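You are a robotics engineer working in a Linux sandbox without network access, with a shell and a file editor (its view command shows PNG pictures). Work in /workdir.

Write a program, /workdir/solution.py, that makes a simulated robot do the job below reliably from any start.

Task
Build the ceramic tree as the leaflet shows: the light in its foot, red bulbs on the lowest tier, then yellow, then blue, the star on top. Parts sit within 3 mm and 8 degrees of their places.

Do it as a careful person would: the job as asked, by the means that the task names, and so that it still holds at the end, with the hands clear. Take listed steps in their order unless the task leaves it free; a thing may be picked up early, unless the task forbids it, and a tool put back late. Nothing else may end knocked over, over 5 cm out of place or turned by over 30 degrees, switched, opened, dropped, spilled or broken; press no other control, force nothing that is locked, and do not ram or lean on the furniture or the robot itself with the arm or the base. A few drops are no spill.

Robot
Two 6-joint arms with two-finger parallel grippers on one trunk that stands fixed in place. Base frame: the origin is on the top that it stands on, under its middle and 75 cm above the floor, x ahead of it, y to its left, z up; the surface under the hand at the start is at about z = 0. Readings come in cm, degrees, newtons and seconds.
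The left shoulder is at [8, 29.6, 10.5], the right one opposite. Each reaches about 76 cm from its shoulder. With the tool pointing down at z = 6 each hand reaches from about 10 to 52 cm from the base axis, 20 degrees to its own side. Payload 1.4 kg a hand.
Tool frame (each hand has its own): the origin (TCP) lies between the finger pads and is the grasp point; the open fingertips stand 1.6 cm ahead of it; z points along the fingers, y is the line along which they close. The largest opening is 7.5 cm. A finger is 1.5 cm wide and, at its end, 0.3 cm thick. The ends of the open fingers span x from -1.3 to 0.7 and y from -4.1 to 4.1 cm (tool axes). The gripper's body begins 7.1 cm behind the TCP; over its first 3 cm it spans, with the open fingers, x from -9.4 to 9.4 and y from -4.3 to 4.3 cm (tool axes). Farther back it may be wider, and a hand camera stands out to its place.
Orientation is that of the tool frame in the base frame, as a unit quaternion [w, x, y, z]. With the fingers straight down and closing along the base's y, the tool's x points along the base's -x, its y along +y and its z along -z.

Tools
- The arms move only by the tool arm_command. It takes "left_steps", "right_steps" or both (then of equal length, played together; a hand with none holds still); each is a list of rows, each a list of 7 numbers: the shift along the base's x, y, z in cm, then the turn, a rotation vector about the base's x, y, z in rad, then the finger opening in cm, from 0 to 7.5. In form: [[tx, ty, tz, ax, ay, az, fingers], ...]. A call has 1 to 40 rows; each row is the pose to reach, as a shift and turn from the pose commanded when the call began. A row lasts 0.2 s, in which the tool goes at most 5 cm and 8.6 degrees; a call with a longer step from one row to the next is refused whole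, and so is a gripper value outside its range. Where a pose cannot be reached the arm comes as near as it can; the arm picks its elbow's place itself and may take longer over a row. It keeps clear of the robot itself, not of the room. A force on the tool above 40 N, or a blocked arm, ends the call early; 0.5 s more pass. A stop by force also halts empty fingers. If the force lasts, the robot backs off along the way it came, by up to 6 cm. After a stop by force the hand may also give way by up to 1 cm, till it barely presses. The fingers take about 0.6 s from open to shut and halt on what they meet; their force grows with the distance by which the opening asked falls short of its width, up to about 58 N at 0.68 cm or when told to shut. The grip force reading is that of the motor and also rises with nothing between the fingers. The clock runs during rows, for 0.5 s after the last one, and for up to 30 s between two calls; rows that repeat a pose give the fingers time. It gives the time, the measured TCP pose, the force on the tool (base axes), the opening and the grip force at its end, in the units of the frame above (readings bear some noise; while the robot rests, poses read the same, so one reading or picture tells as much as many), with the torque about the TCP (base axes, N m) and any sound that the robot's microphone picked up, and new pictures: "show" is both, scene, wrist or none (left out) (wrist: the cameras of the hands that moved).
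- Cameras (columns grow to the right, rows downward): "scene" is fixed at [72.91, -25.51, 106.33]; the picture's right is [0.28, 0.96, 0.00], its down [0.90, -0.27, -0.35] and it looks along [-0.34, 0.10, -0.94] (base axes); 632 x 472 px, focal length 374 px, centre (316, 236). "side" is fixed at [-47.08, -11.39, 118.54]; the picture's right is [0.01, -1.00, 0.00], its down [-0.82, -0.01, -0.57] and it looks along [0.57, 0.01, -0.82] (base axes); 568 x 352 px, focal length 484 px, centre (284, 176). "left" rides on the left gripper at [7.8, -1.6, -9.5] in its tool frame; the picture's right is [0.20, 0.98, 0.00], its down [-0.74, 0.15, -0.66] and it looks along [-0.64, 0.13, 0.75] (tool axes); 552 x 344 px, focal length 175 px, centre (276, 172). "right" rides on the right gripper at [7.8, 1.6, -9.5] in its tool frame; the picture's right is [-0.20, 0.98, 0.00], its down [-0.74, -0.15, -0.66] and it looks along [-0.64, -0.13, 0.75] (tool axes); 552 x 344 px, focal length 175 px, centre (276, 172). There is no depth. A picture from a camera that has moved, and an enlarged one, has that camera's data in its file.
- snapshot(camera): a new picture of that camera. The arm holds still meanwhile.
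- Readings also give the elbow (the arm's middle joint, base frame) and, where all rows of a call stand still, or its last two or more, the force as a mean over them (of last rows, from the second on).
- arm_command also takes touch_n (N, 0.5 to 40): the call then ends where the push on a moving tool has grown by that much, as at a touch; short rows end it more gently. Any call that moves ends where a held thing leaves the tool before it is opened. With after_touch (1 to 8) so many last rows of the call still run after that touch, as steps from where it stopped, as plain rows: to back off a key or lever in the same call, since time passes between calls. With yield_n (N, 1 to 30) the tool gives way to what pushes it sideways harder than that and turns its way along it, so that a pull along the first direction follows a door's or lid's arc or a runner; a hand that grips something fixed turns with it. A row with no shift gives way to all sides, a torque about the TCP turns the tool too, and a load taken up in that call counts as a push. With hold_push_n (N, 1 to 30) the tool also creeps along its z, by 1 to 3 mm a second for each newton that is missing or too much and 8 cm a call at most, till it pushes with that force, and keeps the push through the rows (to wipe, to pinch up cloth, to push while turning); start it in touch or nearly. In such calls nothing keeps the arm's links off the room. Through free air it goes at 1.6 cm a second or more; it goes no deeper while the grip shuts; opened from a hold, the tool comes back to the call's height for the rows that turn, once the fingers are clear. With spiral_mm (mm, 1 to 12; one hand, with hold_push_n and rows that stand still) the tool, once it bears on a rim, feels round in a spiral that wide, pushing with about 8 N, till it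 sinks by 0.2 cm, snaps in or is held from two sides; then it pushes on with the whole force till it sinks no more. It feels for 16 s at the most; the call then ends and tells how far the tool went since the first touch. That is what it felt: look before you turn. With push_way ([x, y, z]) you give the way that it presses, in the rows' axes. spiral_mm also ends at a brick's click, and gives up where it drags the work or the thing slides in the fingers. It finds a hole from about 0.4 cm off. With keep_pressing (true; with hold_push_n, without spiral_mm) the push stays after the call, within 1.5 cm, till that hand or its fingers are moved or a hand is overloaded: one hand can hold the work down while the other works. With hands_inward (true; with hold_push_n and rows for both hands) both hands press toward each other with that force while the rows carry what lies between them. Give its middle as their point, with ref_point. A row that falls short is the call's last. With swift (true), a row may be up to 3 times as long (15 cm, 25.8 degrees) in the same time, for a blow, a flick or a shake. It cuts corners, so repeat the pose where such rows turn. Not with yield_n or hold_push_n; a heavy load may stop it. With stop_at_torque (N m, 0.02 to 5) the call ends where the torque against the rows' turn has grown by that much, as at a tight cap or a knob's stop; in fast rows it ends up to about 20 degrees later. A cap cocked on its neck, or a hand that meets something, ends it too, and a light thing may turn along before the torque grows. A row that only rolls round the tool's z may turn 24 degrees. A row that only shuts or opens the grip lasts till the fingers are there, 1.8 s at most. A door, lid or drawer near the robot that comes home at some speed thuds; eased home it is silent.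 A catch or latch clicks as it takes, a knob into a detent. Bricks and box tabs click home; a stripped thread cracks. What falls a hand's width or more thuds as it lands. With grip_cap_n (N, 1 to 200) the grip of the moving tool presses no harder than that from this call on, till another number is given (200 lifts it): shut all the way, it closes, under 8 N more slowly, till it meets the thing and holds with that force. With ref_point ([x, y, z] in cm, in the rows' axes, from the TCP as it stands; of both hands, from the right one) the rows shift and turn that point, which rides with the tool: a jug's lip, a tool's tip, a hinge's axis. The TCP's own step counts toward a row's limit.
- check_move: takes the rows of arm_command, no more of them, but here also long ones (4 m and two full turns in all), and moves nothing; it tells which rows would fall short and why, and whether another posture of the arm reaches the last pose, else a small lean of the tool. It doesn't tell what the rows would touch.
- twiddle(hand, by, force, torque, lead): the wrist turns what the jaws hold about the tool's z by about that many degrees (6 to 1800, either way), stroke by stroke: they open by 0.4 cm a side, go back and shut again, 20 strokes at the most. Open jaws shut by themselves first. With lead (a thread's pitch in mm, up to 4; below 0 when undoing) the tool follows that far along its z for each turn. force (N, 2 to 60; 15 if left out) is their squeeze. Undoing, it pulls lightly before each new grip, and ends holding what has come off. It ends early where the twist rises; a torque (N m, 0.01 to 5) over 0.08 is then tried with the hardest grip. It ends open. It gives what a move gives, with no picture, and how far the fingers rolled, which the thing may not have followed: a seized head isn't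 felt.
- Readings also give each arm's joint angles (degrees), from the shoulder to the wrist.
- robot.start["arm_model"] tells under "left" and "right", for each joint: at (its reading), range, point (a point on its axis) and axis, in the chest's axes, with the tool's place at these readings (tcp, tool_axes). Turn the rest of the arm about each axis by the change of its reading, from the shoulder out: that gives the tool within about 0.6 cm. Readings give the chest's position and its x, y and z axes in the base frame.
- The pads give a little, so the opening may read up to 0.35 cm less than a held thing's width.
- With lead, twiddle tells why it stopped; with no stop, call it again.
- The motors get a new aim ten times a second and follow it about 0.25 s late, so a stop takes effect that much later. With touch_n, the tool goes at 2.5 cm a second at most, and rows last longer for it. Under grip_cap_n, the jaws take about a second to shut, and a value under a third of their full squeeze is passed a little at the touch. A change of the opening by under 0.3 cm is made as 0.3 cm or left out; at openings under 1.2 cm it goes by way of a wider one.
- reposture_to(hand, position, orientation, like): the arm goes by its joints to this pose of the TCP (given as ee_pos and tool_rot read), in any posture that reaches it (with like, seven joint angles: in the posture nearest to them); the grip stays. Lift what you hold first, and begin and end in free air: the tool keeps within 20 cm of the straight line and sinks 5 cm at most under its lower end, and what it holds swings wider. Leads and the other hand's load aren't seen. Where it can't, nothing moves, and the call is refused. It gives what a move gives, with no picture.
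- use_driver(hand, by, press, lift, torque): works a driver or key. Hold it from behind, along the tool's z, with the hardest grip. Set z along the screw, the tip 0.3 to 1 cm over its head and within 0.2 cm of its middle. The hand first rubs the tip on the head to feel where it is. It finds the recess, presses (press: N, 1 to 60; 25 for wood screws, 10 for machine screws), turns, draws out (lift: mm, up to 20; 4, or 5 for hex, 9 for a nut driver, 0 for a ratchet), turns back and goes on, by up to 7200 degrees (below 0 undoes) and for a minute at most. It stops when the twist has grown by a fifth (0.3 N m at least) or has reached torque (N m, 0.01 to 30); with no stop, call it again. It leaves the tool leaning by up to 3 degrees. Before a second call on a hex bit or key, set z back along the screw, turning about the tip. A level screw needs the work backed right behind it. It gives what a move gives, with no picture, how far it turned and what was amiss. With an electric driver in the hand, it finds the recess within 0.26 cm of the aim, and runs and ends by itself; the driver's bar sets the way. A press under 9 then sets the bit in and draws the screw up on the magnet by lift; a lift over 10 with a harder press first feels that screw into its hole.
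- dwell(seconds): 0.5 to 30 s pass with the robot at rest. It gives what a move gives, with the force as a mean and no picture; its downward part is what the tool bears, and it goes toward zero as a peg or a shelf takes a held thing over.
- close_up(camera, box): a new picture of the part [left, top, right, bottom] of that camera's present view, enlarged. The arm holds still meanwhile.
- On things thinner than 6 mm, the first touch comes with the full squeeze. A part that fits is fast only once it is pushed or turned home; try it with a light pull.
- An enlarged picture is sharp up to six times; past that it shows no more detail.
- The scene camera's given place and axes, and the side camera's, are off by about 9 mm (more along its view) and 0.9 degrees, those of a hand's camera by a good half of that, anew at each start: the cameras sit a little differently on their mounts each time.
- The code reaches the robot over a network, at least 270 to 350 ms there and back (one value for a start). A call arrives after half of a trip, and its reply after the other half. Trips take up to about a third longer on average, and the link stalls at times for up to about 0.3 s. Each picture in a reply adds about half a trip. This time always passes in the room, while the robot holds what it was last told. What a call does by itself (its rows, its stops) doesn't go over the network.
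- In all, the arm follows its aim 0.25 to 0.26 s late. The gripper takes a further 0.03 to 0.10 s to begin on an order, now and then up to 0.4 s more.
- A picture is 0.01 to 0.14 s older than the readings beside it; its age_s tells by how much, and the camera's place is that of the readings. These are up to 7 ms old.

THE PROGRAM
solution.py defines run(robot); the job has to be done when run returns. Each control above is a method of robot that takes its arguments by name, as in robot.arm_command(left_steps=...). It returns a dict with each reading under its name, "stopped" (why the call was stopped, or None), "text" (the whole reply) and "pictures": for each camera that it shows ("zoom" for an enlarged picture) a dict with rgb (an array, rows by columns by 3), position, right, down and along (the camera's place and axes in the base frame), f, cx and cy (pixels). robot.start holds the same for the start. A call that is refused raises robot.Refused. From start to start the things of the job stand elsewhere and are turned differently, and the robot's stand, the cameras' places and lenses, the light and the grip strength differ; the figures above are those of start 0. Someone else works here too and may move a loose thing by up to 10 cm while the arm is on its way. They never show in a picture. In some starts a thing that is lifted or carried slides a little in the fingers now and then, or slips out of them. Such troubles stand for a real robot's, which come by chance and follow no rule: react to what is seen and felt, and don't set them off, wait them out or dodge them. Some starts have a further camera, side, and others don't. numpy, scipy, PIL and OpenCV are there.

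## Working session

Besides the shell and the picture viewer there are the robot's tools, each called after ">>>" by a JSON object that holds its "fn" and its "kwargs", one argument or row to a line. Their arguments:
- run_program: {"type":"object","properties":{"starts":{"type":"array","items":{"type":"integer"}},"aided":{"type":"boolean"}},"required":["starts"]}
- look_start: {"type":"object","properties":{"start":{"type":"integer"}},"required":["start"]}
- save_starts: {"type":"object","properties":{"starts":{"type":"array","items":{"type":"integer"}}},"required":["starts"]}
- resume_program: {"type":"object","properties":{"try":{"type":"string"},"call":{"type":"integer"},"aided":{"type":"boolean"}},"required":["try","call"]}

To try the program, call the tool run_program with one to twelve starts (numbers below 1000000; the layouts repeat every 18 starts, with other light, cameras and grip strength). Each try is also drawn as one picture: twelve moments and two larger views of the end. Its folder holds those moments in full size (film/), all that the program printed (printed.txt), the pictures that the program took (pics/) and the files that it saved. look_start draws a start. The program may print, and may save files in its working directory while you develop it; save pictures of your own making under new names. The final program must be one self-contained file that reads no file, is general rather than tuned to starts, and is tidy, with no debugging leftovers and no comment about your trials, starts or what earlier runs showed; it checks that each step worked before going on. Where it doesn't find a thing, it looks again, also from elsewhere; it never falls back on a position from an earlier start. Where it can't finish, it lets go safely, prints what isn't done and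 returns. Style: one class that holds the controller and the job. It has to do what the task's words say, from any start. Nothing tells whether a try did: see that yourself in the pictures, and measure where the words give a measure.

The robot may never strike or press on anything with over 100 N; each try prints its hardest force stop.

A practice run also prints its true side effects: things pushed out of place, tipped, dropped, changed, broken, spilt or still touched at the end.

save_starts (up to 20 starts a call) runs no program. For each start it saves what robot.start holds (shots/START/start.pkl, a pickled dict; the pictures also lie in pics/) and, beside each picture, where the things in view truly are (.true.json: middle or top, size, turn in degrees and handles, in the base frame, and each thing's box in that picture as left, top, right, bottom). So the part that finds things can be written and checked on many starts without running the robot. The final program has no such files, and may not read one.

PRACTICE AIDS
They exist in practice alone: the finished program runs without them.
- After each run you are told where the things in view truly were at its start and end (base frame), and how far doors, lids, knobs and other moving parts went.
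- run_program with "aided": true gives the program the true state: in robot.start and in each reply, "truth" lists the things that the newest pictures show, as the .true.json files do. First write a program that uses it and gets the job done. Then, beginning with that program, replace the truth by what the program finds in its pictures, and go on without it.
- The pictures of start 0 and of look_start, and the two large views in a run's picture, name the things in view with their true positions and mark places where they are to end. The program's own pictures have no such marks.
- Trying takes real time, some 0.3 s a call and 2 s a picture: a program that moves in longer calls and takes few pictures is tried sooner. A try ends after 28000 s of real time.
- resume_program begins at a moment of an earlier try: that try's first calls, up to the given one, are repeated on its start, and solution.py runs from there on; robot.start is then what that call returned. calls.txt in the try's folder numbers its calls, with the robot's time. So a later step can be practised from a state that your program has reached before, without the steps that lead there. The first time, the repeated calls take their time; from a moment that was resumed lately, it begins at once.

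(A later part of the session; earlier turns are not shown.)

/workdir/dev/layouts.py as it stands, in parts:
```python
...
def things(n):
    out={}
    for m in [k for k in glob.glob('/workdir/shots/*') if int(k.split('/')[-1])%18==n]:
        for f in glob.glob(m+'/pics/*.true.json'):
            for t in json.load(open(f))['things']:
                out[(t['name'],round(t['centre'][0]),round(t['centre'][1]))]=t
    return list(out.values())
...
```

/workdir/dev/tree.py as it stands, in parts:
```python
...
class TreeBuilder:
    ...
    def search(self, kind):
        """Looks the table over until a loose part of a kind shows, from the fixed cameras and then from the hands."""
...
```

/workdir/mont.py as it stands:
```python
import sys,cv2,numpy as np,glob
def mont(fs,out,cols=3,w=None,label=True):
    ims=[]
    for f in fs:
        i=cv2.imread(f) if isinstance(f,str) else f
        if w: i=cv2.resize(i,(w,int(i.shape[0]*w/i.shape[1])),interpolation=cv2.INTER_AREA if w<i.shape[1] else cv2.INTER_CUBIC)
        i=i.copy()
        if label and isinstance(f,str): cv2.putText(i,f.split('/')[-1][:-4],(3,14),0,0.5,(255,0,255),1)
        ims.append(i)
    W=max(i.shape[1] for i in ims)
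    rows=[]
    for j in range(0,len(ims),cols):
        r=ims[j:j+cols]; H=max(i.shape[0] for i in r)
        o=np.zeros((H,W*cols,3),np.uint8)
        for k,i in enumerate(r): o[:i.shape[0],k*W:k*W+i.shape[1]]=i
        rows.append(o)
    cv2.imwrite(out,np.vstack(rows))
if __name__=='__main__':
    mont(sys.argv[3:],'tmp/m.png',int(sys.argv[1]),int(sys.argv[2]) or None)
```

View /workdir/tmp/m.png

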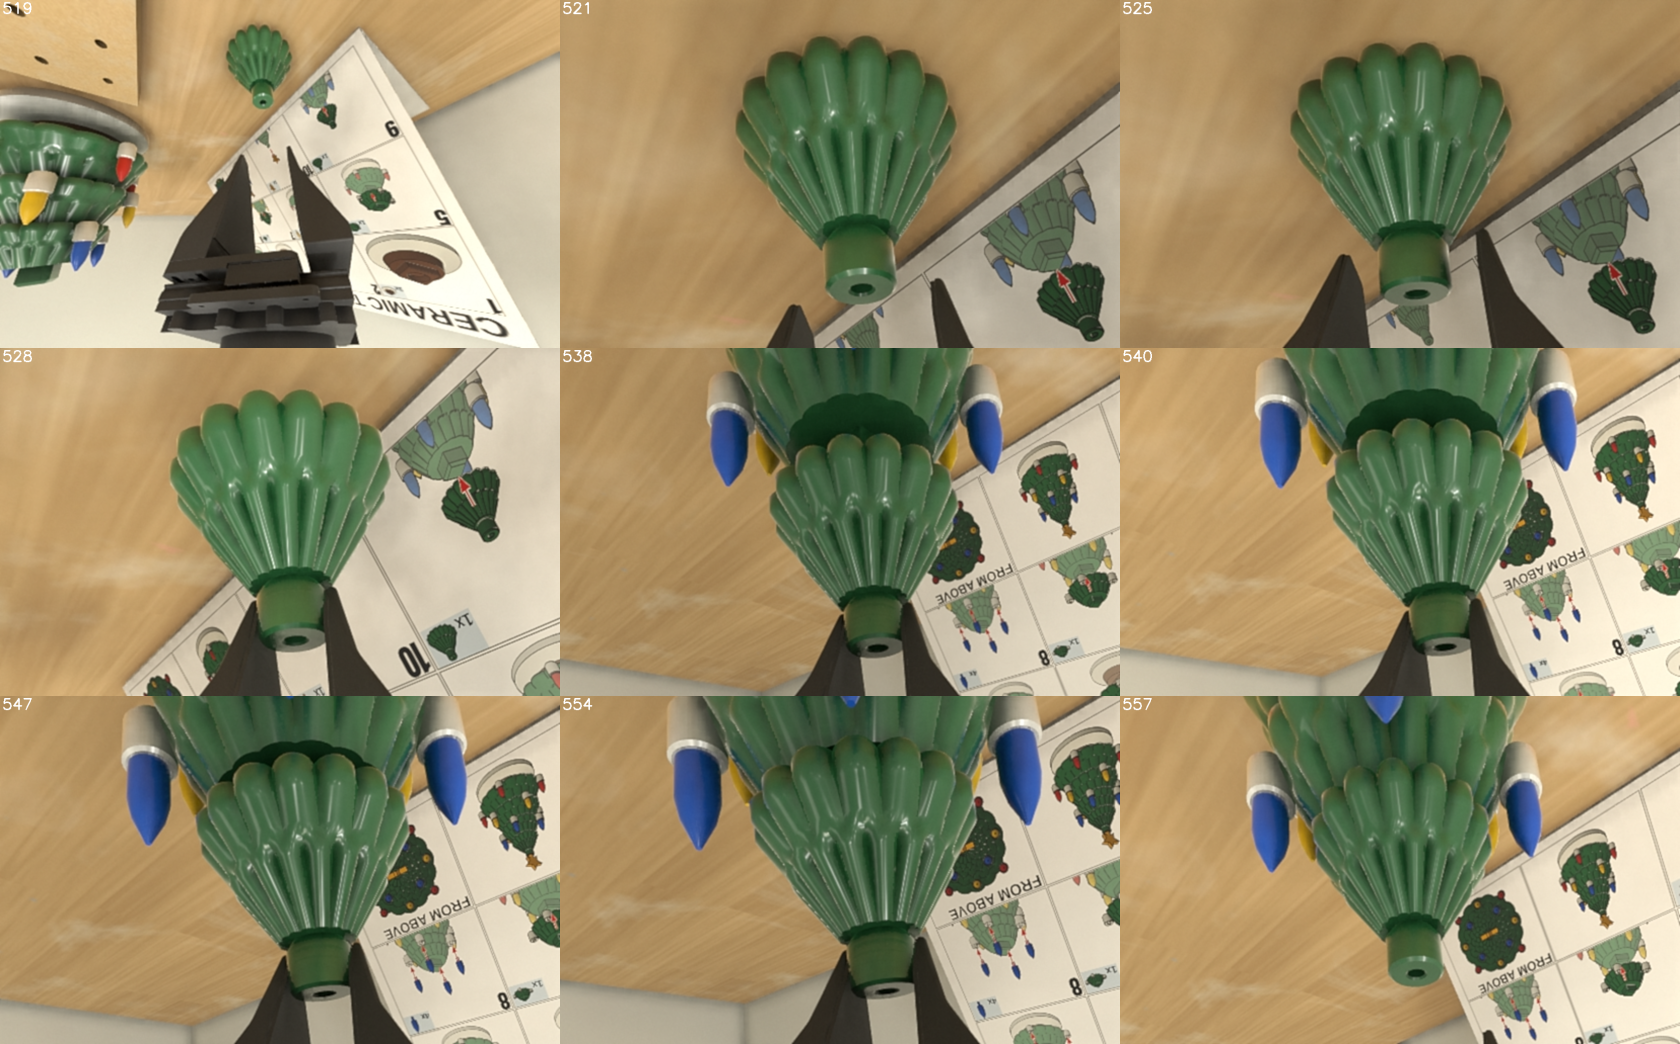

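```bash
cd /workdir; grep -n "PLAN tip" -A400 runs/015_start14/dbg.txt | grep -E "PLAN|REL (down|released)|route|MISHAP" | cut -c1-200 | head -90; cd dev; python3 -c "
from layouts import things
for n in (11,14):
    for t in things(n): 
        if 'tip' in str(t) or 'foot' in str(t): print(n,t)
"
```

```text
685: 604  1239 PLAN tip [40.2 -3.5 -0. ] right tilt 30 cost 3.2 -> small tier 0 [ 37.  -24.5  16. ] 0.1s
686- 605  1241   route right [39.9 -3.7 11.5] [40. 18. 88. 46. 12. 22.] miss [-0.05 -0.13  0.12]
695- 614  1259   route right [ 34.  -17.   26.7] [27. -6. 80. 72.  6.  7.] miss [0.02 0.19 0.2 ]
697- 616  1265   route right [ 36.2 -24.7  26.6] [ 9. -6. 80. 73. -4. -8.] miss [-0.17  0.03 -0.01]
706- 623  1291   REL down [0.44 0.01 1.87] tilt [-3.82  0.79] yaw -0.4 sd [0.06 0.03 0.04] host [ 36.99 -24.52  12.42] ht 0.4
715- 630  1319   REL down [-0.34 -0.09  1.44] tilt [-2.01  0.41] yaw 0.3 sd [0.05 0.02 0.03] host [ 36.99 -24.52  12.42] ht 0.3
722- 635  1339   REL down [0.57 0.1  1.87] tilt [-3.51  0.63] yaw 0.1 sd [0.05 0.02 0.03] host [ 37.   -24.53  12.42] ht 0.3
729- 640  1356   REL down [-0.32 -0.07  1.44] tilt [-1.57  0.33] yaw -0.0 sd [0.05 0.02 0.03] host [ 37.   -24.53  12.42] ht 0.3
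736- 645  1372   REL down [0.37 0.22 1.86] tilt [-3.77  0.73] yaw 0.0 sd [0.05 0.02 0.03] host [ 37.   -24.52  12.42] ht 0.3
743- 650  1388   REL down [0.37 0.04 1.87] tilt [-3.31  0.54] yaw 0.0 sd [0.05 0.02 0.03] host [ 37.   -24.53  12.42] ht 0.3
745- 651  1393 MISHAP the tip does not go into its place
747: 652  1395 PLAN tip [2.3 0.1 4.5] right tilt 38 cost 1.5 -> small tier 0 [ 37.  -24.5  16. ] 0.0s
748- 653  1398   route right [ 33.9 -17.2  26.4] [27. -8. 83. 70.  6.  7.] miss [-0.04 -0.03 -0.05]
750- 655  1402   route right [ 36.3 -24.7  26.9] [ 9. -7. 82. 71. -4. -8.] miss [ 0.01 -0.01  0.21]
759- 662  1419   REL down [0.53 0.12 1.91] tilt [-4.08  0.56] yaw -0.3 sd [0.04 0.02 0.03] host [ 37.   -24.53  12.42] ht 0.3
768- 669  1434   REL down [-0.38 -0.07  1.45] tilt [-1.94  0.33] yaw 0.2 sd [0.04 0.02 0.03] host [ 37.   -24.52  12.42] ht 0.3
775- 674  1448   REL down [0.74 0.12 1.95] tilt [-4.42  0.72] yaw -0.1 sd [0.04 0.02 0.03] host [ 37.01 -24.52  12.42] ht 0.2
784- 681  1465   REL down [-0.28 -0.1   1.59] tilt [-2.05  0.66] yaw -0.1 sd [0.04 0.02 0.03] host [ 37.01 -24.52  12.42] ht 0.2
793- 688  1484   REL down [0.48 0.09 1.9 ] tilt [-3.78  0.59] yaw -0.2 sd [0.04 0.02 0.03] host [ 37.01 -24.52  12.42] ht 0.2
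800- 693  1497   REL down [-0.33 -0.1   1.53] tilt [-1.94  0.34] yaw -0.1 sd [0.04 0.02 0.03] host [ 37.01 -24.52  12.42] ht 0.2
802- 694  1500 MISHAP the tip does not go into its place
804: 695  1503 PLAN tip [2.3 0.1 4.5] right tilt 38 cost 1.5 -> small tier 0 [ 37.  -24.5  16. ] 0.0s
805- 696  1505   route right [ 33.9 -17.2  26.4] [27. -8. 83. 70.  6.  7.] miss [-0.03 -0.02 -0.1 ]
807- 698  1509   route right [ 36.4 -24.7  26.7] [ 9. -8. 82. 70. -4. -8.] miss [0.09 0.03 0.09]
816- 705  1525   REL down [0.37 0.1  1.9 ] tilt [-3.36  0.52] yaw 0.3 sd [0.04 0.02 0.03] host [ 37.01 -24.52  12.42] ht 0.2
825- 712  1542   REL down [-0.4  -0.06  1.45] tilt [-1.94  0.17] yaw 0.0 sd [0.04 0.02 0.03] host [ 37.01 -24.52  12.42] ht 0.2
834- 719  1562   REL down [0.47 0.12 1.91] tilt [-3.69  0.68] yaw -0.0 sd [0.04 0.02 0.03] host [ 37.01 -24.52  12.42] ht 0.2
843- 726  1580   REL down [-0.41 -0.05  1.45] tilt [-2.    0.27] yaw -0.0 sd [0.04 0.02 0.03] host [ 37.01 -24.52  12.42] ht 0.2
852- 733  1600   REL down [0.59 0.49 1.95] tilt [-4.47  0.56] yaw 0.2 sd [0.03 0.02 0.03] host [ 37.01 -24.52  12.42] ht 0.2
859- 738  1621   REL down [-0.43 -0.03  1.46] tilt [-1.75  1.06] yaw -0.4 sd [0.04 0.02 0.03] host [ 37.01 -24.52  12.42] ht 0.2
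861- 739  1626 MISHAP the tip does not go into its place
863: 740  1629 PLAN tip [2.4 0.1 4.5] right tilt 38 cost 1.5 -> small tier 0 [ 37.  -24.5  16. ] 0.0s
864- 741  1633   route right [ 33.9 -17.1  26.8] [27. -8. 83. 69.  6.  7.] miss [-0.03  0.09  0.35]
866- 743  1638   route right [ 36.4 -24.8  26.7] [ 9. -8. 83. 69. -4. -8.] miss [ 0.03 -0.06  0.03]
875- 750  1663   REL down [0.53 0.15 1.92] tilt [-3.55  0.35] yaw 0.3 sd [0.03 0.02 0.03] host [ 37.02 -24.52  12.42] ht 0.2
884- 757  1689   REL down [-0.43 -0.05  1.47] tilt [-1.85  0.13] yaw -0.2 sd [0.03 0.02 0.03] host [ 37.02 -24.52  12.42] ht 0.2
891- 762  1709   REL down [0.54 0.18 1.96] tilt [-4.23  0.65] yaw -0.1 sd [0.03 0.02 0.03] host [ 37.02 -24.52  12.42] ht 0.2
898- 767  1727   REL down [-0.43 -0.04  1.47] tilt [-2.03  0.43] yaw -0.2 sd [0.03 0.01 0.03] host [ 37.02 -24.52  12.42] ht 0.2
905- 772  1746   REL down [ 0.44 -0.1   1.94] tilt [-3.65  0.36] yaw 0.1 sd [0.03 0.02 0.03] host [ 37.02 -24.52  12.42] ht 0.2
912- 777  1765   REL down [ 0.17 -0.48  1.91] tilt [-3.33  0.87] yaw -0.1 sd [0.03 0.01 0.03] host [ 37.02 -24.52  12.42] ht 0.2
914- 778  1768 MISHAP the tip does not go into its place
916: 779  1772 PLAN tip [2.4 0.1 4.5] right tilt 38 cost 1.5 -> small tier 0 [ 37.  -24.5  16. ] 0.0s
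917- 780  1775   route right [ 33.9 -17.2  26.4] [27. -9. 84. 69.  6.  7.] miss [-0.06 -0.04 -0.06]
919- 782  1780   route right [ 36.4 -24.7  26.8] [ 9. -8. 83. 69. -4. -8.] miss [ 0.07 -0.02  0.18]
928- 789  1797   REL down [0.37 0.13 1.93] tilt [-3.67  0.46] yaw 0.1 sd [0.03 0.02 0.03] host [ 37.02 -24.52  12.42] ht 0.2
937- 796  1818   REL down [-0.08 -0.13  1.82] tilt [-2.91  0.71] yaw -0.0 sd [0.03 0.01 0.03] host [ 37.02 -24.52  12.42] ht 0.2
944- 801  1831   REL down [-0.1  -0.12  1.8 ] tilt [-2.65  0.65] yaw -0.2 sd [0.03 0.01 0.03] host [ 37.02 -24.52  12.42] ht 0.2
953- 808  1848   REL down [0.13 0.24 1.9 ] tilt [-3.56  0.43] yaw -0.2 sd [0.03 0.01 0.03] host [ 37.02 -24.52  12.42] ht 0.2
962- 815  1874   REL down [-0.05 -0.14  1.85] tilt [-2.9   0.54] yaw 0.1 sd [0.03 0.01 0.03] host [ 37.02 -24.52  12.42] ht 0.2
971- 822  1899   REL down [0.35 0.31 1.93] tilt [-3.19  0.53] yaw 0.0 sd [0.03 0.01 0.03] host [ 37.02 -24.52  12.42] ht 0.2
973- 823  1904 MISHAP the tip does not go into its place
975: 824  1907 PLAN tip [2.4 0.1 4.4] right tilt 38 cost 1.5 -> small tier 0 [ 37.  -24.5  16. ] 0.0s
976- 825  1910   route right [ 33.9 -17.2  26.3] [27. -9. 85. 69.  6.  7.] miss [-0.05  0.01 -0.23]
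978- 827  1916   route right [ 36.4 -24.7  26.7] [ 9. -8. 83. 69. -4. -8.] miss [0.05 0.   0.04]
989- 836  1944   REL down [0.37 0.06 1.93] tilt [-3.68  0.81] yaw -0.2 sd [0.03 0.01 0.03] host [ 37.02 -24.52  12.42] ht 0.2
996- 841  1965   REL down [-0.46 -0.06  1.48] tilt [-2.07  0.24] yaw -0.2 sd [0.03 0.01 0.03] host [ 37.02 -24.52  12.42] ht 0.2
1003- 846  1985   REL down [0.71 0.13 1.99] tilt [-4.22  0.64] yaw -0.1 sd [0.03 0.01 0.03] host [ 37.02 -24.52  12.43] ht 0.2
1010- 851  2004   REL down [-0.44 -0.06  1.47] tilt [-2.24 -0.1 ] yaw 0.3 sd [0.03 0.01 0.03] host [ 37.02 -24.52  12.43] ht 0.2
1019- 858  2032   REL down [0.31 0.13 1.94] tilt [-4.06  0.52] yaw -0.3 sd [0.03 0.01 0.03] host [ 37.02 -24.52  12.43] ht 0.2
1026- 863  2049   REL down [ 0.09 -0.25  1.9 ] tilt [-3.01  0.37] yaw -0.0 sd [0.03 0.01 0.03] host [ 37.02 -24.51  12.43] ht 0.2
1028- 864  2054 MISHAP the tip does not go into its place
1030: 865  2057 PLAN tip [2.4 0.1 4.4] right tilt 38 cost 1.5 -> small tier 0 [ 37.  -24.5  16. ] 0.0s
1031- 866  2060   route right [ 33.9 -17.2  26.5] [27. -9. 84. 69.  6.  7.] miss [-0.03 -0.01 -0.04]
1033- 868  2065   route right [ 36.3 -24.8  26.4] [ 8. -8. 84. 69. -4. -8.] miss [-0.04 -0.1  -0.19]
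1042- 875  2082   REL down [0.48 0.17 1.95] tilt [-4.05  0.59] yaw 0.2 sd [0.03 0.01 0.03] host [ 37.03 -24.51  12.43] ht 0.2
1051- 882  2103   REL down [-0.37 -0.11  1.58] tilt [-2.4   0.37] yaw 0.1 sd [0.03 0.01 0.03] host [ 37.03 -24.51  12.43] ht 0.2
1058- 887  2119   REL down [0.45 0.11 1.96] tilt [-3.96  0.48] yaw 0.0 sd [0.03 0.01 0.03] host [ 37.03 -24.51  12.43] ht 0.2
1067- 894  2140   REL down [-0.45 -0.06  1.47] tilt [-2.48  0.34] yaw -0.2 sd [0.03 0.01 0.03] host [ 37.03 -24.51  12.43] ht 0.2
1074- 899  2159   REL down [ 0.71 -0.04  1.98] tilt [-4.17  0.61] yaw -0.2 sd [0.03 0.01 0.03] host [ 37.03 -24.51  12.43] ht 0.2
1083- 906  2179   REL down [0.2  0.07 1.9 ] tilt [-3.16  0.44] yaw -0.2 sd [0.03 0.01 0.03] host [ 37.03 -24.51  12.43] ht 0.2
1085- 907  2183 MISHAP the tip does not go into its place
1087: 908  2186 PLAN tip [2.4 0.1 4.4] right tilt 38 cost 1.5 -> small tier 0 [ 37.  -24.5  16. ] 0.0s
1088- 909  2188   route right [ 33.9 -17.1  26.3] [27. -9. 85. 68.  6.  7.] miss [-0.07  0.03 -0.19]
1090- 911  2193   route right [ 36.4 -24.7  26.8] [ 9. -8. 83. 69. -4. -8.] miss [0.05 0.01 0.13]
1101- 920  2216   REL down [0.5  0.12 1.96] tilt [-4.23  0.52] yaw -0.2 sd [0.03 0.01 0.03] host [ 37.03 -24.51  12.43] ht 0.2
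1114- 931  2242   REL down [-0.32 -0.11  1.63] tilt [-2.68  0.33] yaw -0.0 sd [0.03 0.01 0.03] host [ 37.03 -24.51  12.43] ht 0.2
1121- 936  2256   REL down [-0.31 -0.1   1.62] tilt [-2.36  0.35] yaw 0.1 sd [0.03 0.01 0.03] host [ 37.03 -24.51  12.43] ht 0.2
1128- 941  2270   REL down [0.32 0.11 1.94] tilt [-3.78  0.5 ] yaw -0.2 sd [0.03 0.01 0.03] host [ 37.03 -24.51  12.43] ht 0.2
1137- 948  2295   REL down [-0.45 -0.06  1.47] tilt [-2.34  0.25] yaw 0.1 sd [0.03 0.01 0.03] host [ 37.03 -24.51  12.43] ht 0.2
1148- 957  2327   REL down [0.6  0.11 1.96] tilt [-4.03  0.78] yaw 0.0 sd [0.03 0.01 0.03] host [ 37.03 -24.51  12.43] ht 0.2
1150- 958  2332 MISHAP the tip does not go into its place
1152: 959  2336 PLAN tip [2.4 0.1 4.4] right tilt 38 cost 1.5 -> small tier 0 [ 37.  -24.5  16. ] 0.0s
1153- 960  2339   route right [ 34.  -17.1  26.6] [27. -9. 84. 69.  7.  7.] miss [-0.03  0.04  0.09]
1155- 962  2345   route right [ 36.3 -24.7  26.5] [ 9. -9. 84. 68. -5. -8.] miss [-0.08 -0.04 -0.14]
1164- 969  2369   REL down [0.57 0.11 1.97] tilt [-4.36  0.48] yaw -0.2 sd [0.03 0.01 0.03] host [ 37.03 -24.51  12.43] ht 0.2
1175- 978  2395   REL down [ 0.01 -0.17  1.87] tilt [-3.26  0.64] yaw 0.0 sd [0.03 0.01 0.03] host [ 37.03 -24.51  12.43] ht 0.2
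1182- 983  2414   REL down [-0.43 -0.05  1.47] tilt [-2.    0.21] yaw 0.1 sd [0.03 0.01 0.03] host [ 37.03 -24.51  12.43] ht 0.2
1191- 990  2440   REL down [0.95 0.13 2.01] tilt [-4.42  0.68] yaw -0.2 sd [0.03 0.01 0.03] host [ 37.03 -24.51  12.43] ht 0.2
1200- 997  2464   REL down [-0.44 -0.05  1.48] tilt [-2.62  0.46] yaw -0.2 sd [0.03 0.01 0.03] host [ 37.03 -24.51  12.43] ht 0.2
1209-1004  2486   REL down [ 0.44 -0.22  1.94] tilt [-3.7   0.71] yaw -0.1 sd [0.03 0.01 0.03] host [ 37.03 -24.51  12.43] ht 0.2
11 {'name': 'tree foot', 'centre': [39.4, -21.0, 2.8], 'size': [13.2, 13.2, 5.6], 'yaw': -44.0, 'tilt': 0, 'foot_top_z': [0.0, 5.6]}
11 {'name': 'battery light', 'centre': [50.9, -18.3, 1.3], 'size': [3.0, 3.0, 2.6], 'yaw': 126.0, 'tilt': 0, 'foot_top_z': [0.0, 2.6], 'box': [0, 170, 30, 190]}
11 {'name': 'large tree tier', 'centre': [57.3, -49.7, 3.0], 'size': [13.6, 13.6, 6.0], 'yaw': -55.0, 'tilt': 0, 'foot_top_z': [0.0, 6.0]}
11 {'name': 'red peg bulb', 'centre': [22.3, -20.3, 1.9], 'size': [1.2, 1.2, 3.7], 'yaw': -162.0, 'tilt': 0, 'foot_top_z': [0.0, 3.7]}
11 {'name': 'red peg bulb', 'centre': [44.3, -11.3, 1.9], 'size': [1.2, 1.2, 3.7], 'yaw': 123.0, 'tilt': 0, 'foot_top_z': [0.0, 3.7], 'box': [10, 150, 38, 166]}
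11 {'name': 'red peg bulb', 'centre': [30.6, -27.5, 1.9], 'size': [1.2, 1.2, 3.7], 'yaw': 172.0, 'tilt': 0, 'foot_top_z': [0.0, 3.7]}
11 {'name': 'medium tree tier', 'centre': [58.0, -27.4, 2.8], 'size': [13.1, 13.1, 5.6], 'yaw': -44.0, 'tilt': 0, 'foot_top_z': [0.0, 5.6], 'box': [0, 187, 37, 221]}
11 {'name': 'yellow peg bulb', 'centre': [32.0, 7.7, 1.9], 'size': [1.2, 1.2, 3.7], 'yaw': 66.0, 'tilt': 0, 'foot_top_z': [0.0, 3.7], 'box': [120, 88, 141, 104]}
11 {'name': 'yellow peg bulb', 'centre': [23.6, 15.8, 1.9], 'size': [1.2, 1.2, 3.7], 'yaw': -140.0, 'tilt': 0, 'foot_top_z': [0.0, 3.7], 'box': [182, 7, 202, 25]}
11 {'name': 'yellow peg bulb', 'centre': [26.4, 1.8, 1.9], 'size': [1.2, 1.2, 3.7], 'yaw': 21.0, 'tilt': 0, 'foot_top_z': [0.0, 3.7], 'box': [13, 14, 57, 31]}
11 {'name': 'small tree tier', 'centre': [12.9, 6.8, 2.6], 'size': [8.2, 8.2, 5.2], 'yaw': -70.0, 'tilt': 0, 'foot_top_z': [0.0, 5.2]}
11 {'name': 'blue peg bulb', 'centre': [1.5, -8.4, 1.9], 'size': [1.2, 1.2, 3.7], 'yaw': -85.0, 'tilt': 0, 'foot_top_z': [0.0, 3.7]}
11 {'name': 'blue peg bulb', 'centre': [28.2, 18.4, 1.9], 'size': [1.2, 1.2, 3.7], 'yaw': -45.0, 'tilt': 0, 'foot_top_z': [0.0, 3.7], 'box': [217, 70, 230, 85]}
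11 {'name': 'blue peg bulb', 'centre': [21.9, -29.1, 1.9], 'size': [1.2, 1.2, 3.7], 'yaw': 56.0, 'tilt': 0, 'foot_top_z': [0.0, 3.7]}
11 {'name': 'blue peg bulb', 'centre': [32.7, 13.3, 1.9], 'size': [1.2, 1.2, 3.7], 'yaw': 0.0, 'tilt': 0, 'foot_top_z': [0.0, 3.7], 'box': [179, 108, 194, 122]}
11 {'name': 'tree tip', 'centre': [35.8, 2.9, 2.6], 'size': [5.8, 5.8, 5.1], 'yaw': 43.0, 'tilt': 0, 'foot_top_z': [0.0, 5.1], 'box': [79, 97, 141, 144]}
11 {'name': 'red peg bulb', 'centre': [26.7, -38.6, 1.9], 'size': [1.2, 1.2, 3.7], 'yaw': 120.0, 'tilt': 0, 'foot_top_z': [0.0, 3.7]}
11 {'name': 'yellow peg bulb', 'centre': [47.8, -41.6, 1.9], 'size': [1.2, 1.2, 3.7], 'yaw': 105.0, 'tilt': 0, 'foot_top_z': [0.0, 3.7]}
14 {'name': 'tree foot', 'centre': [36.0, -25.9, 2.8], 'size': [13.2, 13.2, 5.6], 'yaw': -46.0, 'tilt': 0, 'foot_top_z': [0.0, 5.6]}
14 {'name': 'battery light', 'centre': [26.1, -37.2, 1.3], 'size': [3.0, 3.0, 2.6], 'yaw': -176.0, 'tilt': 0, 'foot_top_z': [0.0, 2.6]}
14 {'name': 'large tree tier', 'centre': [50.9, -52.7, 3.0], 'size': [13.6, 13.6, 6.0], 'yaw': -72.0, 'tilt': 0, 'foot_top_z': [0.0, 6.0]}
14 {'name': 'red peg bulb', 'centre': [18.8, -15.7, 1.9], 'size': [1.2, 1.2, 3.7], 'yaw': 113.0, 'tilt': 0, 'foot_top_z': [0.0, 3.7]}
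14 {'name': 'red peg bulb', 'centre': [26.5, 3.3, 1.9], 'size': [1.2, 1.2, 3.7], 'yaw': 44.0, 'tilt': 0, 'foot_top_z': [0.0, 3.7], 'box': [39, 26, 82, 43]}
14 {'name': 'red peg bulb', 'centre': [22.6, 5.0, 1.9], 'size': [1.2, 1.2, 3.7], 'yaw': -72.0, 'tilt': 0, 'foot_top_z': [0.0, 3.7]}
14 {'name': 'red peg bulb', 'centre': [37.9, 1.8, 1.9], 'size': [1.2, 1.2, 3.7], 'yaw': 127.0, 'tilt': 0, 'foot_top_z': [0.0, 3.7], 'box': [82, 135, 108, 150]}
14 {'name': 'medium tree tier', 'centre': [56.8, -24.0, 2.8], 'size': [13.1, 13.1, 5.6], 'yaw': -42.0, 'tilt': 0, 'foot_top_z': [0.0, 5.6], 'box': [0, 189, 37, 231]}
14 {'name': 'yellow peg bulb', 'centre': [39.4, -14.6, 1.9], 'size': [1.2, 1.2, 3.7], 'yaw': -139.0, 'tilt': 0, 'foot_top_z': [0.0, 3.7]}
14 {'name': 'yellow peg bulb', 'centre': [7.2, -3.0, 1.9], 'size': [1.2, 1.2, 3.7], 'yaw': 27.0, 'tilt': 0, 'foot_top_z': [0.0, 3.7]}
14 {'name': 'yellow peg bulb', 'centre': [43.0, -42.2, 1.9], 'size': [1.2, 1.2, 3.7], 'yaw': 129.0, 'tilt': 0, 'foot_top_z': [0.0, 3.7]}
14 {'name': 'yellow peg bulb', 'centre': [20.2, -23.1, 1.9], 'size': [1.2, 1.2, 3.7], 'yaw': -59.0, 'tilt': 0, 'foot_top_z': [0.0, 3.7]}
14 {'name': 'small tree tier', 'centre': [17.3, 9.7, 2.6], 'size': [8.2, 8.2, 5.2], 'yaw': -38.0, 'tilt': 0, 'foot_top_z': [0.0, 5.2]}
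14 {'name': 'blue peg bulb', 'centre': [45.7, -29.7, 1.9], 'size': [1.2, 1.2, 3.7], 'yaw': 150.0, 'tilt': 0, 'foot_top_z': [0.0, 3.7]}
14 {'name': 'blue peg bulb', 'centre': [33.0, 10.3, 1.9], 'size': [1.2, 1.2, 3.7], 'yaw': -116.0, 'tilt': 0, 'foot_top_z': [0.0, 3.7], 'box': [148, 111, 167, 126]}
14 {'name': 'blue peg bulb', 'centre': [11.8, 0.1, 1.9], 'size': [1.2, 1.2, 3.7], 'yaw': -163.0, 'tilt': 0, 'foot_top_z': [0.0, 3.7]}
```

```bash
cd /workdir; export OMP_NUM_THREADS=1; sed -n 695,716p runs/015_start14/dbg.txt | cut -c1-200; tail -75 runs/015_start14/dbg.txt | grep -E "PLAN|REL|route|MISHAP|alight|slide" | cut -c1-200 | head -40;  python3 dev/ov.py 15:14 3 600 615 617 621 623 628 630
```

```text
 614  1259   route right [ 34.  -17.   26.7] [27. -6. 80. 72.  6.  7.] miss [0.02 0.19 0.2 ]
 615  1261   pic right f174 small:0.85/1 tip:0.83/0 !blue:0.10/0 blue:0.73/0 !blue:0.54/0 0.1s
 616  1265   route right [ 36.2 -24.7  26.6] [ 9. -6. 80. 73. -4. -8.] miss [-0.17  0.03 -0.01]
 617  1267   pic right f262 tip:0.95/0 small:0.78/3 blue:0.76/0 blue:0.80/0 !yellow:0.60/0 0.1s
 618  1272   alight [ 0.18 -0.11 -3.6 ] miss [-0.12 -0.1  -0.04] F [ 1. -0.  0.] w 1.62
 619  1274   pic right f425 tip:0.82/0 small:0.86/1 blue:0.82/0 blue:0.94/1 yellow:0.70/0 0.2s
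 620  1278   alight [ 0.15  0.14 -0.06] miss [ 0.07 -0.02  0.02] F [ 1. -0.  0.] w 1.62
 621  1280   pic right f412 tip:0.78/0 small:0.79/1 blue:0.78/0 !yellow:0.10/0 blue:0.89/0 !yellow:0.62/0 0.1s
 621  1280   REL aligned [ 0.07 -0.06  2.09] tilt [-0.08  0.19] yaw -0.4 sd [0.06 0.03 0.04] host [ 36.99 -24.52  12.42] ht 0.3
 622  1289   slide [-0.   -0.   -2.29] miss [ 0.04 -0.01  1.93] F [-1. -0.  8.] w 1.62
 623  1291   pic right f414 tip:0.73/0 small:0.75/1 blue:0.88/0 blue:0.95/1 !yellow:0.50/0 0.1s
 623  1291   REL down [0.44 0.01 1.87] tilt [-3.82  0.79] yaw -0.4 sd [0.06 0.03 0.04] host [ 36.99 -24.52  12.42] ht 0.4
 624  1297   slide [0. 0. 1.] miss [ 0.06  0.02 -0.19] F [-1. -0. -2.] w 1.62
 625  1300   alight [-0.46 -0.08 -0.27] miss [-0.1   0.05  0.12] F [1. 0. 0.] w 1.62
 626  1303   pic right f420 tip:0.80/0 small:0.84/0 blue:0.86/0 blue:0.91/1 yellow:0.70/0 0.1s
 627  1307   alight [ 0.08 -0.05 -0.14] miss [ 0.05 -0.04  0.11] F [ 1. -0.  1.] w 1.62
 628  1309   pic right f414 tip:0.77/0 small:0.80/0 blue:0.84/0 blue:0.88/0 yellow:0.70/0 0.1s
 628  1309   REL aligned [-0.25 -0.12  2.48] tilt [-0.15 -0.03] yaw 0.2 sd [0.05 0.02 0.03] host [ 36.99 -24.52  12.42] ht 0.3
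 629  1317   slide [ 0.   -0.   -2.38] miss [-0.18  0.05  1.28] F [-1.  0.  7.] w 1.62
 630  1319   pic right f459 tip:0.89/0 small:0.88/2 blue:0.90/1 blue:0.87/2 !yellow:0.50/0 0.1s
 630  1319   REL down [-0.34 -0.09  1.44] tilt [-2.01  0.41] yaw 0.3 sd [0.05 0.02 0.03] host [ 36.99 -24.52  12.42] ht 0.3
 631  1324   slide [0. 0. 1.] miss [ 0.07  0.02 -0.02] F [-1.  0. -1.] w 1.62
1096  2821   REL aligned [0.19 0.06 1.78] tilt [ 0.7  -0.23] yaw -1.2 sd [0.14 0.05 0.03] host [ 37.04 -24.5   12.43] ht 0.2
1097  2829   slide [ 0.    0.   -2.23] miss [0.09 0.01 1.49] F [-2. -1.  5.] w 1.57
1098  2832   REL down [0.53 0.11 1.15] tilt [-2.11  0.31] yaw -1.2 sd [0.14 0.05 0.03] host [ 37.04 -24.5   12.43] ht 0.2
1099  2837   slide [ 0. -0.  1.] miss [ 0.08  0.02 -0.03] F [-0. -1. -1.] w 1.57
1100  2841   alight [-0.    0.   -0.31] miss [-0.08 -0.01  0.07] F [ 0. -0.  0.] w 1.57
1102  2846   alight [ 0.14  0.01 -0.18] miss [-0.04  0.    0.01] F [ 1. -1.  1.] w 1.57
1103  2848   REL aligned [0.25 0.09 1.81] tilt [ 0.85 -0.03] yaw 0.0 sd [0.2  0.05 0.03] host [ 37.04 -24.5   12.43] ht 0.2
1104  2855   slide [-0.    0.   -2.31] miss [-0.04  0.01  0.47] F [-1. -1.  2.] w 1.57
1105  2858   REL down [ 0.19  0.08 -0.  ] tilt [0.68 0.02] yaw 0.0 sd [0.17 0.04 0.03] host [ 37.04 -24.5   12.43] ht 0.2
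1107  2864   slide [ 0.   -0.    3.15] miss [ 0.54  0.04 -0.07] F [-0. -0. -2.] w 3.36
1108  2866   REL released [0.   0.07 0.09] tilt [0.89 0.77] yaw -0.0 sd [0.13 0.05 0.05] host [ 37.04 -24.5   12.43] ht 0.2
1108  2866 PLAN star [19.6 -2.9  0.8] right tilt 38 cost 4.0 -> tip 0 [ 37.1 -24.4  20.2] 0.0s
1109  2869   route right [19.3 -3.  10.9] [ 68. -16. 127.  35.  13.  19.] miss [-0.09  0.18  0.05]
1111  2872   slide [ 0.08 -0.23 -3.53] miss [ 0.13 -0.02  0.06] F [-0.  1.  0.] w 2.3
1113  2876   slide [-0.05  0.01 -2.4 ] miss [-0.07  0.07 -0.04] F [0. 0. 2.] w 2.3
1116  2883   slide [-0. -0.  6.] miss [0.05 0.02 0.03] F [ 1. -0. -2.] w 0.76
1118  2893   route right [ 36.7 -24.4  29. ] [ 9. -7. 77. 72. -5. -9.] miss [0.11 0.04 0.06]
1120  2898   alight [-0.12 -0.12 -3.73] miss [-0.15 -0.04 -0.1 ] F [1. 0. 2.] w 0.76
1122  2902   alight [0.09 0.11 0.11] miss [-0.04 -0.03 -0.11] F [0. 0. 1.] w 0.76
1123  2903   REL aligned [-0.06 -0.02  1.34] tilt [ 0.3  -0.25] yaw -0.3 sd [0.08 0.03 0.05] host [ 37.06 -24.44  16.07] ht 0.6
1124  2908   slide [ 0.    0.   -1.54] miss [ 0.04 -0.01  0.96] F [ 1. -0.  1.] w 0.76
1125  2910   REL down [ 0.17 -0.01  0.81] tilt [-1.54  0.  ] yaw -0.4 sd [0.08 0.03 0.05] host [ 37.06 -24.44  16.07] ht 0.6
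1126  2914   slide [0. 0. 1.] miss [0.17 0.05 0.12] F [ 0. -1. -1.] w 0.76
1127  2916   alight [ 0.03  0.03 -0.6 ] miss [-0.1  -0.08 -0.03] F [2. 1. 2.] w 0.76
1129  2921   alight [0.09 0.02 0.02] miss [-0.01  0.02  0.02] F [ 1. -0.  1.] w 0.76
1130  2922   REL aligned [0.3  0.02 1.35] tilt [-0.03  0.19] yaw -0.2 sd [0.07 0.03 0.05] host [ 37.06 -24.44  16.07] ht 0.6
1131  2926   slide [-0.    0.   -1.69] miss [ 0.   -0.03  0.26] F [ 1. -0.  3.] w 0.76
1132  2928   REL down [ 0.28  0.02 -0.07] tilt [-0.38  0.26] yaw -0.3 sd [0.07 0.02 0.05] host [ 37.06 -24.44  16.07] ht 0.6
1134  2932   slide [0.   0.   4.28] miss [0.14 0.08 0.17] F [-1.  1. -1.] w 2.35
1135  2933   REL released [ 0.01 -0.01  0.04] tilt [0.89 0.03] yaw 1.2 sd [0.09 0.03 0.08] host [ 37.06 -24.44  16.07] ht 0.6
1136  2936   route right [ 25.4 -46.6  40.8] [-40. -25.  75.  65.   0.  -0.] miss [-0.3  -0.11  0.13]
```

View /workdir/tmp/m.png

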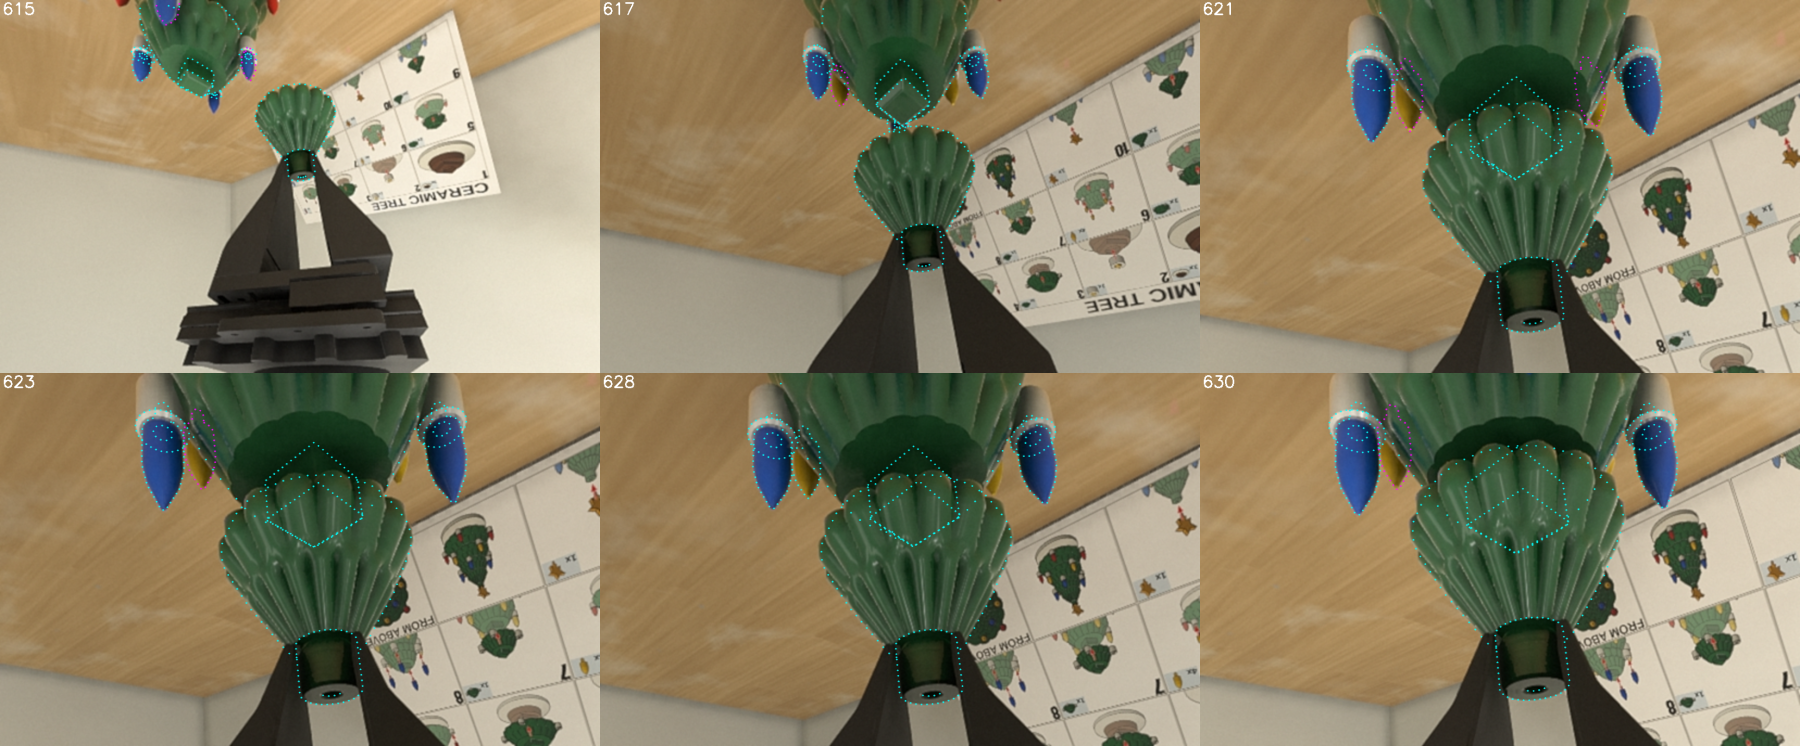

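```bash
cd /workdir; for s in 11 14 7 15; do echo "== $s"; python3 - $s <<'E'
import re,sys
out=''
for l in open(f'runs/015_start{sys.argv[1]}/dbg.txt'):
    if ' PLAN ' in l:
        print(out[:260]); m=re.search(r'PLAN (.*?) \[.*?\] (\w+) tilt (\S+)',l); out='%s %s %s t%s:'%(l.split()[0],m[1][:8],m[2][0],m[3])
    elif ' REL ' in l:
        m=re.search(r'REL (\w+) \[(.*?)\] tilt \[(.*?)\]',l); v=[float(x) for x in m[2].split()]
        if m[1]=='aligned': out+=' a(%.2f %.2f)'%tuple(v[:2])
        elif m[1]=='down': out+=' D(%.2f %.2f %.2f)'%tuple(v)
        else: out+=' r(%.2f %.2f %.2f)'%tuple(v)
    elif 'MISHAP' in l: out+=' !'+l.split('MISHAP')[1].strip()[:30]
print(out)
E
done 2>&1 | grep -v "tip r t38"
```

```text
== 11

40 light r t15: a(-0.00 0.03) D(0.00 0.05 0.08) r(-0.02 0.08 0.12)
64 large ti r t38: a(-0.05 0.00) D(0.09 -0.03 -0.04) r(0.05 -0.04 -0.05)
86 red bulb r t7: a(-0.01 0.04) D(0.07 0.04 -0.01) r(0.02 -0.03 -0.17)
104 red bulb r t15: a(-0.10 -0.02) D(-0.97 0.20 0.46) !the right hand has lost sight 
129 red bulb r t15: a(0.03 -0.03) D(-0.02 0.11 0.50) a(0.33 0.37) D(0.18 0.27 0.10) r(0.02 0.03 -0.21)
145 red bulb r t15: a(-0.10 -0.09) D(0.16 -0.04 0.18) r(0.03 0.01 -0.25)
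169 red bulb r t7: a(-0.01 -0.11) D(0.01 -0.07 -0.06) r(0.02 -0.08 -0.18)
191 medium t r t30: a(0.05 0.07) D(0.00 0.02 0.07) r(0.02 0.02 0.03)
219 yellow b r t15: a(-0.05 -0.02) D(0.02 0.03 0.77) a(0.28 0.14) D(0.27 0.13 -0.23) r(0.05 0.04 -0.19)
246 yellow b r t22: a(-0.01 -0.02) D(0.07 0.02 0.80) a(0.29 0.08) D(0.29 0.06 -0.24) r(0.07 0.03 -0.26)
277 yellow b r t22: a(0.07 -0.00) D(0.12 0.07 0.82) a(0.20 -0.07) D(0.36 -0.07 0.04) r(0.07 -0.06 -0.24)
308 yellow b r t15: a(-0.03 -0.09) D(-0.04 -0.02 0.80) a(0.11 -0.16) D(0.27 -0.15 -0.25) r(0.04 -0.03 -0.27)
343 small ti r t30: !the right arm does not come to
360 small ti r t38: a(0.04 0.03) D(0.06 0.05 0.02) r(0.05 0.03 -0.00)
388 blue bul r t30: a(-0.07 -0.02) D(0.06 0.01 0.77) a(0.33 -0.04) D(0.34 -0.04 -0.21) r(0.11 0.01 -0.14)
415 blue bul r t22: a(0.07 0.01) D(0.11 0.01 0.82) a(0.29 -0.12) D(0.33 -0.12 0.09) r(0.08 -0.02 -0.19)
446 blue bul l t45: a(0.08 0.02) D(0.11 -0.11 -0.03) r(0.04 -0.06 -0.10)
474 blue bul r t30: !the right arm does not come to
495 blue bul r t-30: a(-0.10 0.00) D(0.14 0.02 0.22) r(0.08 -0.04 -0.10)
516 tip r t30: a(0.02 -0.04) D(0.22 0.09 1.39) a(0.25 -0.02) D(0.51 0.09 0.71) a(0.32 -0.04) D(0.25 -0.03 0.17) r(-0.04 0.01 0.15)
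557 star r t38: a(0.01 -0.01) D(0.11 -0.02 0.01) r(0.05 -0.02 0.05)
== 14

105 light r t7: a(-0.03 -0.04) D(0.02 -0.04 0.19) r(-0.02 0.00 0.18)
137 large ti r t30: a(0.07 0.02) D(0.17 -0.08 -0.11) r(0.11 -0.11 -0.16)
159 red bulb r t15: a(0.04 0.01) D(0.22 0.02 -0.08) r(0.04 0.02 -0.20)
181 red bulb r t15: a(0.03 0.01) D(0.08 0.04 0.80) a(0.15 0.19) D(0.08 0.22 -0.23) r(0.03 0.02 -0.22)
204 red bulb r t15: a(0.00 0.05) D(0.12 0.01 -0.07) r(0.09 -0.00 -0.14)
226 red bulb r t7: a(-0.02 -0.06) D(0.02 -0.09 0.03) r(-0.01 -0.08 -0.15)
246 medium t r t30: a(-0.02 -0.00) D(0.01 0.00 0.00) r(-0.02 -0.05 -0.02)
270 yellow b r t15: a(0.03 -0.08) D(0.14 0.03 -0.03) r(0.08 0.08 -0.19)
293 yellow b r t7: a(0.03 0.05) D(0.01 0.05 -0.04) r(0.05 0.04 -0.22)
314 yellow b r t30: a(-0.02 -0.02) D(0.27 0.04 0.18) r(0.10 -0.05 -0.22)
350 yellow b r t15: a(-0.04 0.01) D(-0.39 0.25 0.68) a(0.29 -0.20) D(0.64 -0.43 0.51) a(0.41 -0.16) D(0.51 0.47 0.65) a(0.25 -0.32) D(0.04 -0.09 0.54) a(0.44 -0.41) D(0.16 -0.07 0.54) a(0.43 -0.41) D(0.47 -0.49 0.39) !the yellow bulb does not go in
407 yellow b r t15: a(0.04 0.01) D(-0.03 0.05 0.60) a(0.26 -0.27) D(0.28 -0.20 -0.03) r(0.10 0.08 -0.26)
425 small ti r t30: a(0.03 -0.11) D(0.07 0.01 0.08) r(0.05 -0.01 0.03)
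449 blue bul r t22: a(0.05 0.00) D(0.13 0.04 0.11) r(0.10 -0.06 -0.12)
471 blue bul r t22: a(0.05 -0.02) D(0.15 -0.07 -0.11) r(0.13 -0.04 -0.21)
491 blue bul r t38: a(-0.01 -0.02) D(0.44 0.34 0.67) a(0.24 0.31) D(0.41 0.30 -0.22) r(0.14 0.12 -0.16)
527 blue bul r t-38: !the right hand has lost sight 
536 blue bul r t-38: !the right hand has lost sight 
544 blue bul r t-38: !the right hand has lost sight 
552 blue bul r t-30: !the right hand has lost sight 
560 blue bul r t-38: !the right hand has lost sight 
568 blue bul r t-38: !the right hand has lost sight 
576 blue bul r t-30: a(0.05 0.01) D(0.08 -0.03 0.35) r(0.14 0.06 -0.07)
604 tip r t30: a(0.07 -0.06) D(0.44 0.01 1.87) a(-0.25 -0.12) D(-0.34 -0.09 1.44) a(0.07 0.01) D(0.57 0.10 1.87) a(-0.32 -0.01) D(-0.32 -0.07 1.44) a(0.02 0.09) D(0.37 0.22 1.86) a(-0.01 -0.03) D(0.37 0.04 1.87) !the tip does not go into its p
1108 star r t38: a(-0.06 -0.02) D(0.17 -0.01 0.81) a(0.30 0.02) D(0.28 0.02 -0.07) r(0.01 -0.01 0.04)
== 7

33 light r t22: a(-0.04 -0.06) D(-0.04 -0.01 0.10) r(-0.06 -0.01 0.12)
61 large ti r t38: a(-0.01 0.10) D(0.03 0.03 0.07) r(0.00 0.01 0.02)
89 red bulb r t7: a(-0.01 -0.02) D(-0.23 -0.02 0.35) r(0.04 0.03 -0.13)
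107 red bulb r t22: a(-0.06 -0.05) D(-0.02 -0.00 0.84) a(0.24 0.07) D(0.23 0.11 0.03) r(0.09 0.07 -0.12)
136 red bulb r t15: a(-0.03 -0.04) D(0.11 -0.03 -0.12) r(0.05 -0.00 -0.18)
158 red bulb r t15: a(-0.09 -0.06) D(-0.01 -0.21 0.50) a(0.34 -0.22) D(0.15 -0.33 -0.19) r(0.07 -0.03 -0.12)
195 medium t r t38: a(-0.02 -0.04) D(-0.06 -0.03 -0.02) r(-0.07 -0.02 0.04)
219 yellow b r t22: a(0.08 -0.01) D(0.07 0.06 0.02) r(0.13 -0.06 -0.16)
239 yellow b r t22: a(-0.08 0.00) D(-0.19 -0.01 0.50) a(0.28 0.02) D(0.16 -0.01 0.05) r(0.05 0.03 -0.25)
268 yellow b r t22: a(0.02 -0.06) D(-0.01 -0.01 0.91) a(0.06 -0.09) D(0.14 -0.08 -0.10) r(0.04 -0.11 -0.24)
293 yellow b r t-30: a(-0.03 0.00) D(0.16 0.38 0.84) a(-0.01 0.07) D(0.08 0.11 0.14) r(-0.00 0.04 -0.17)
321 small ti r t30: !the right arm was stopped: sto !no small tier is to be seen !no small tier is to be seen !no small tier is to be seen !no small tier is to be seen !no small tier is to be seen !no small tier is to be seen !no small tier is to be seen !no small tier is to be seen !no small tier is to be seen !no small tier is to be seen !no small tier is to be seen
== 15

39 light r t15: !The truth value of an array wi
```

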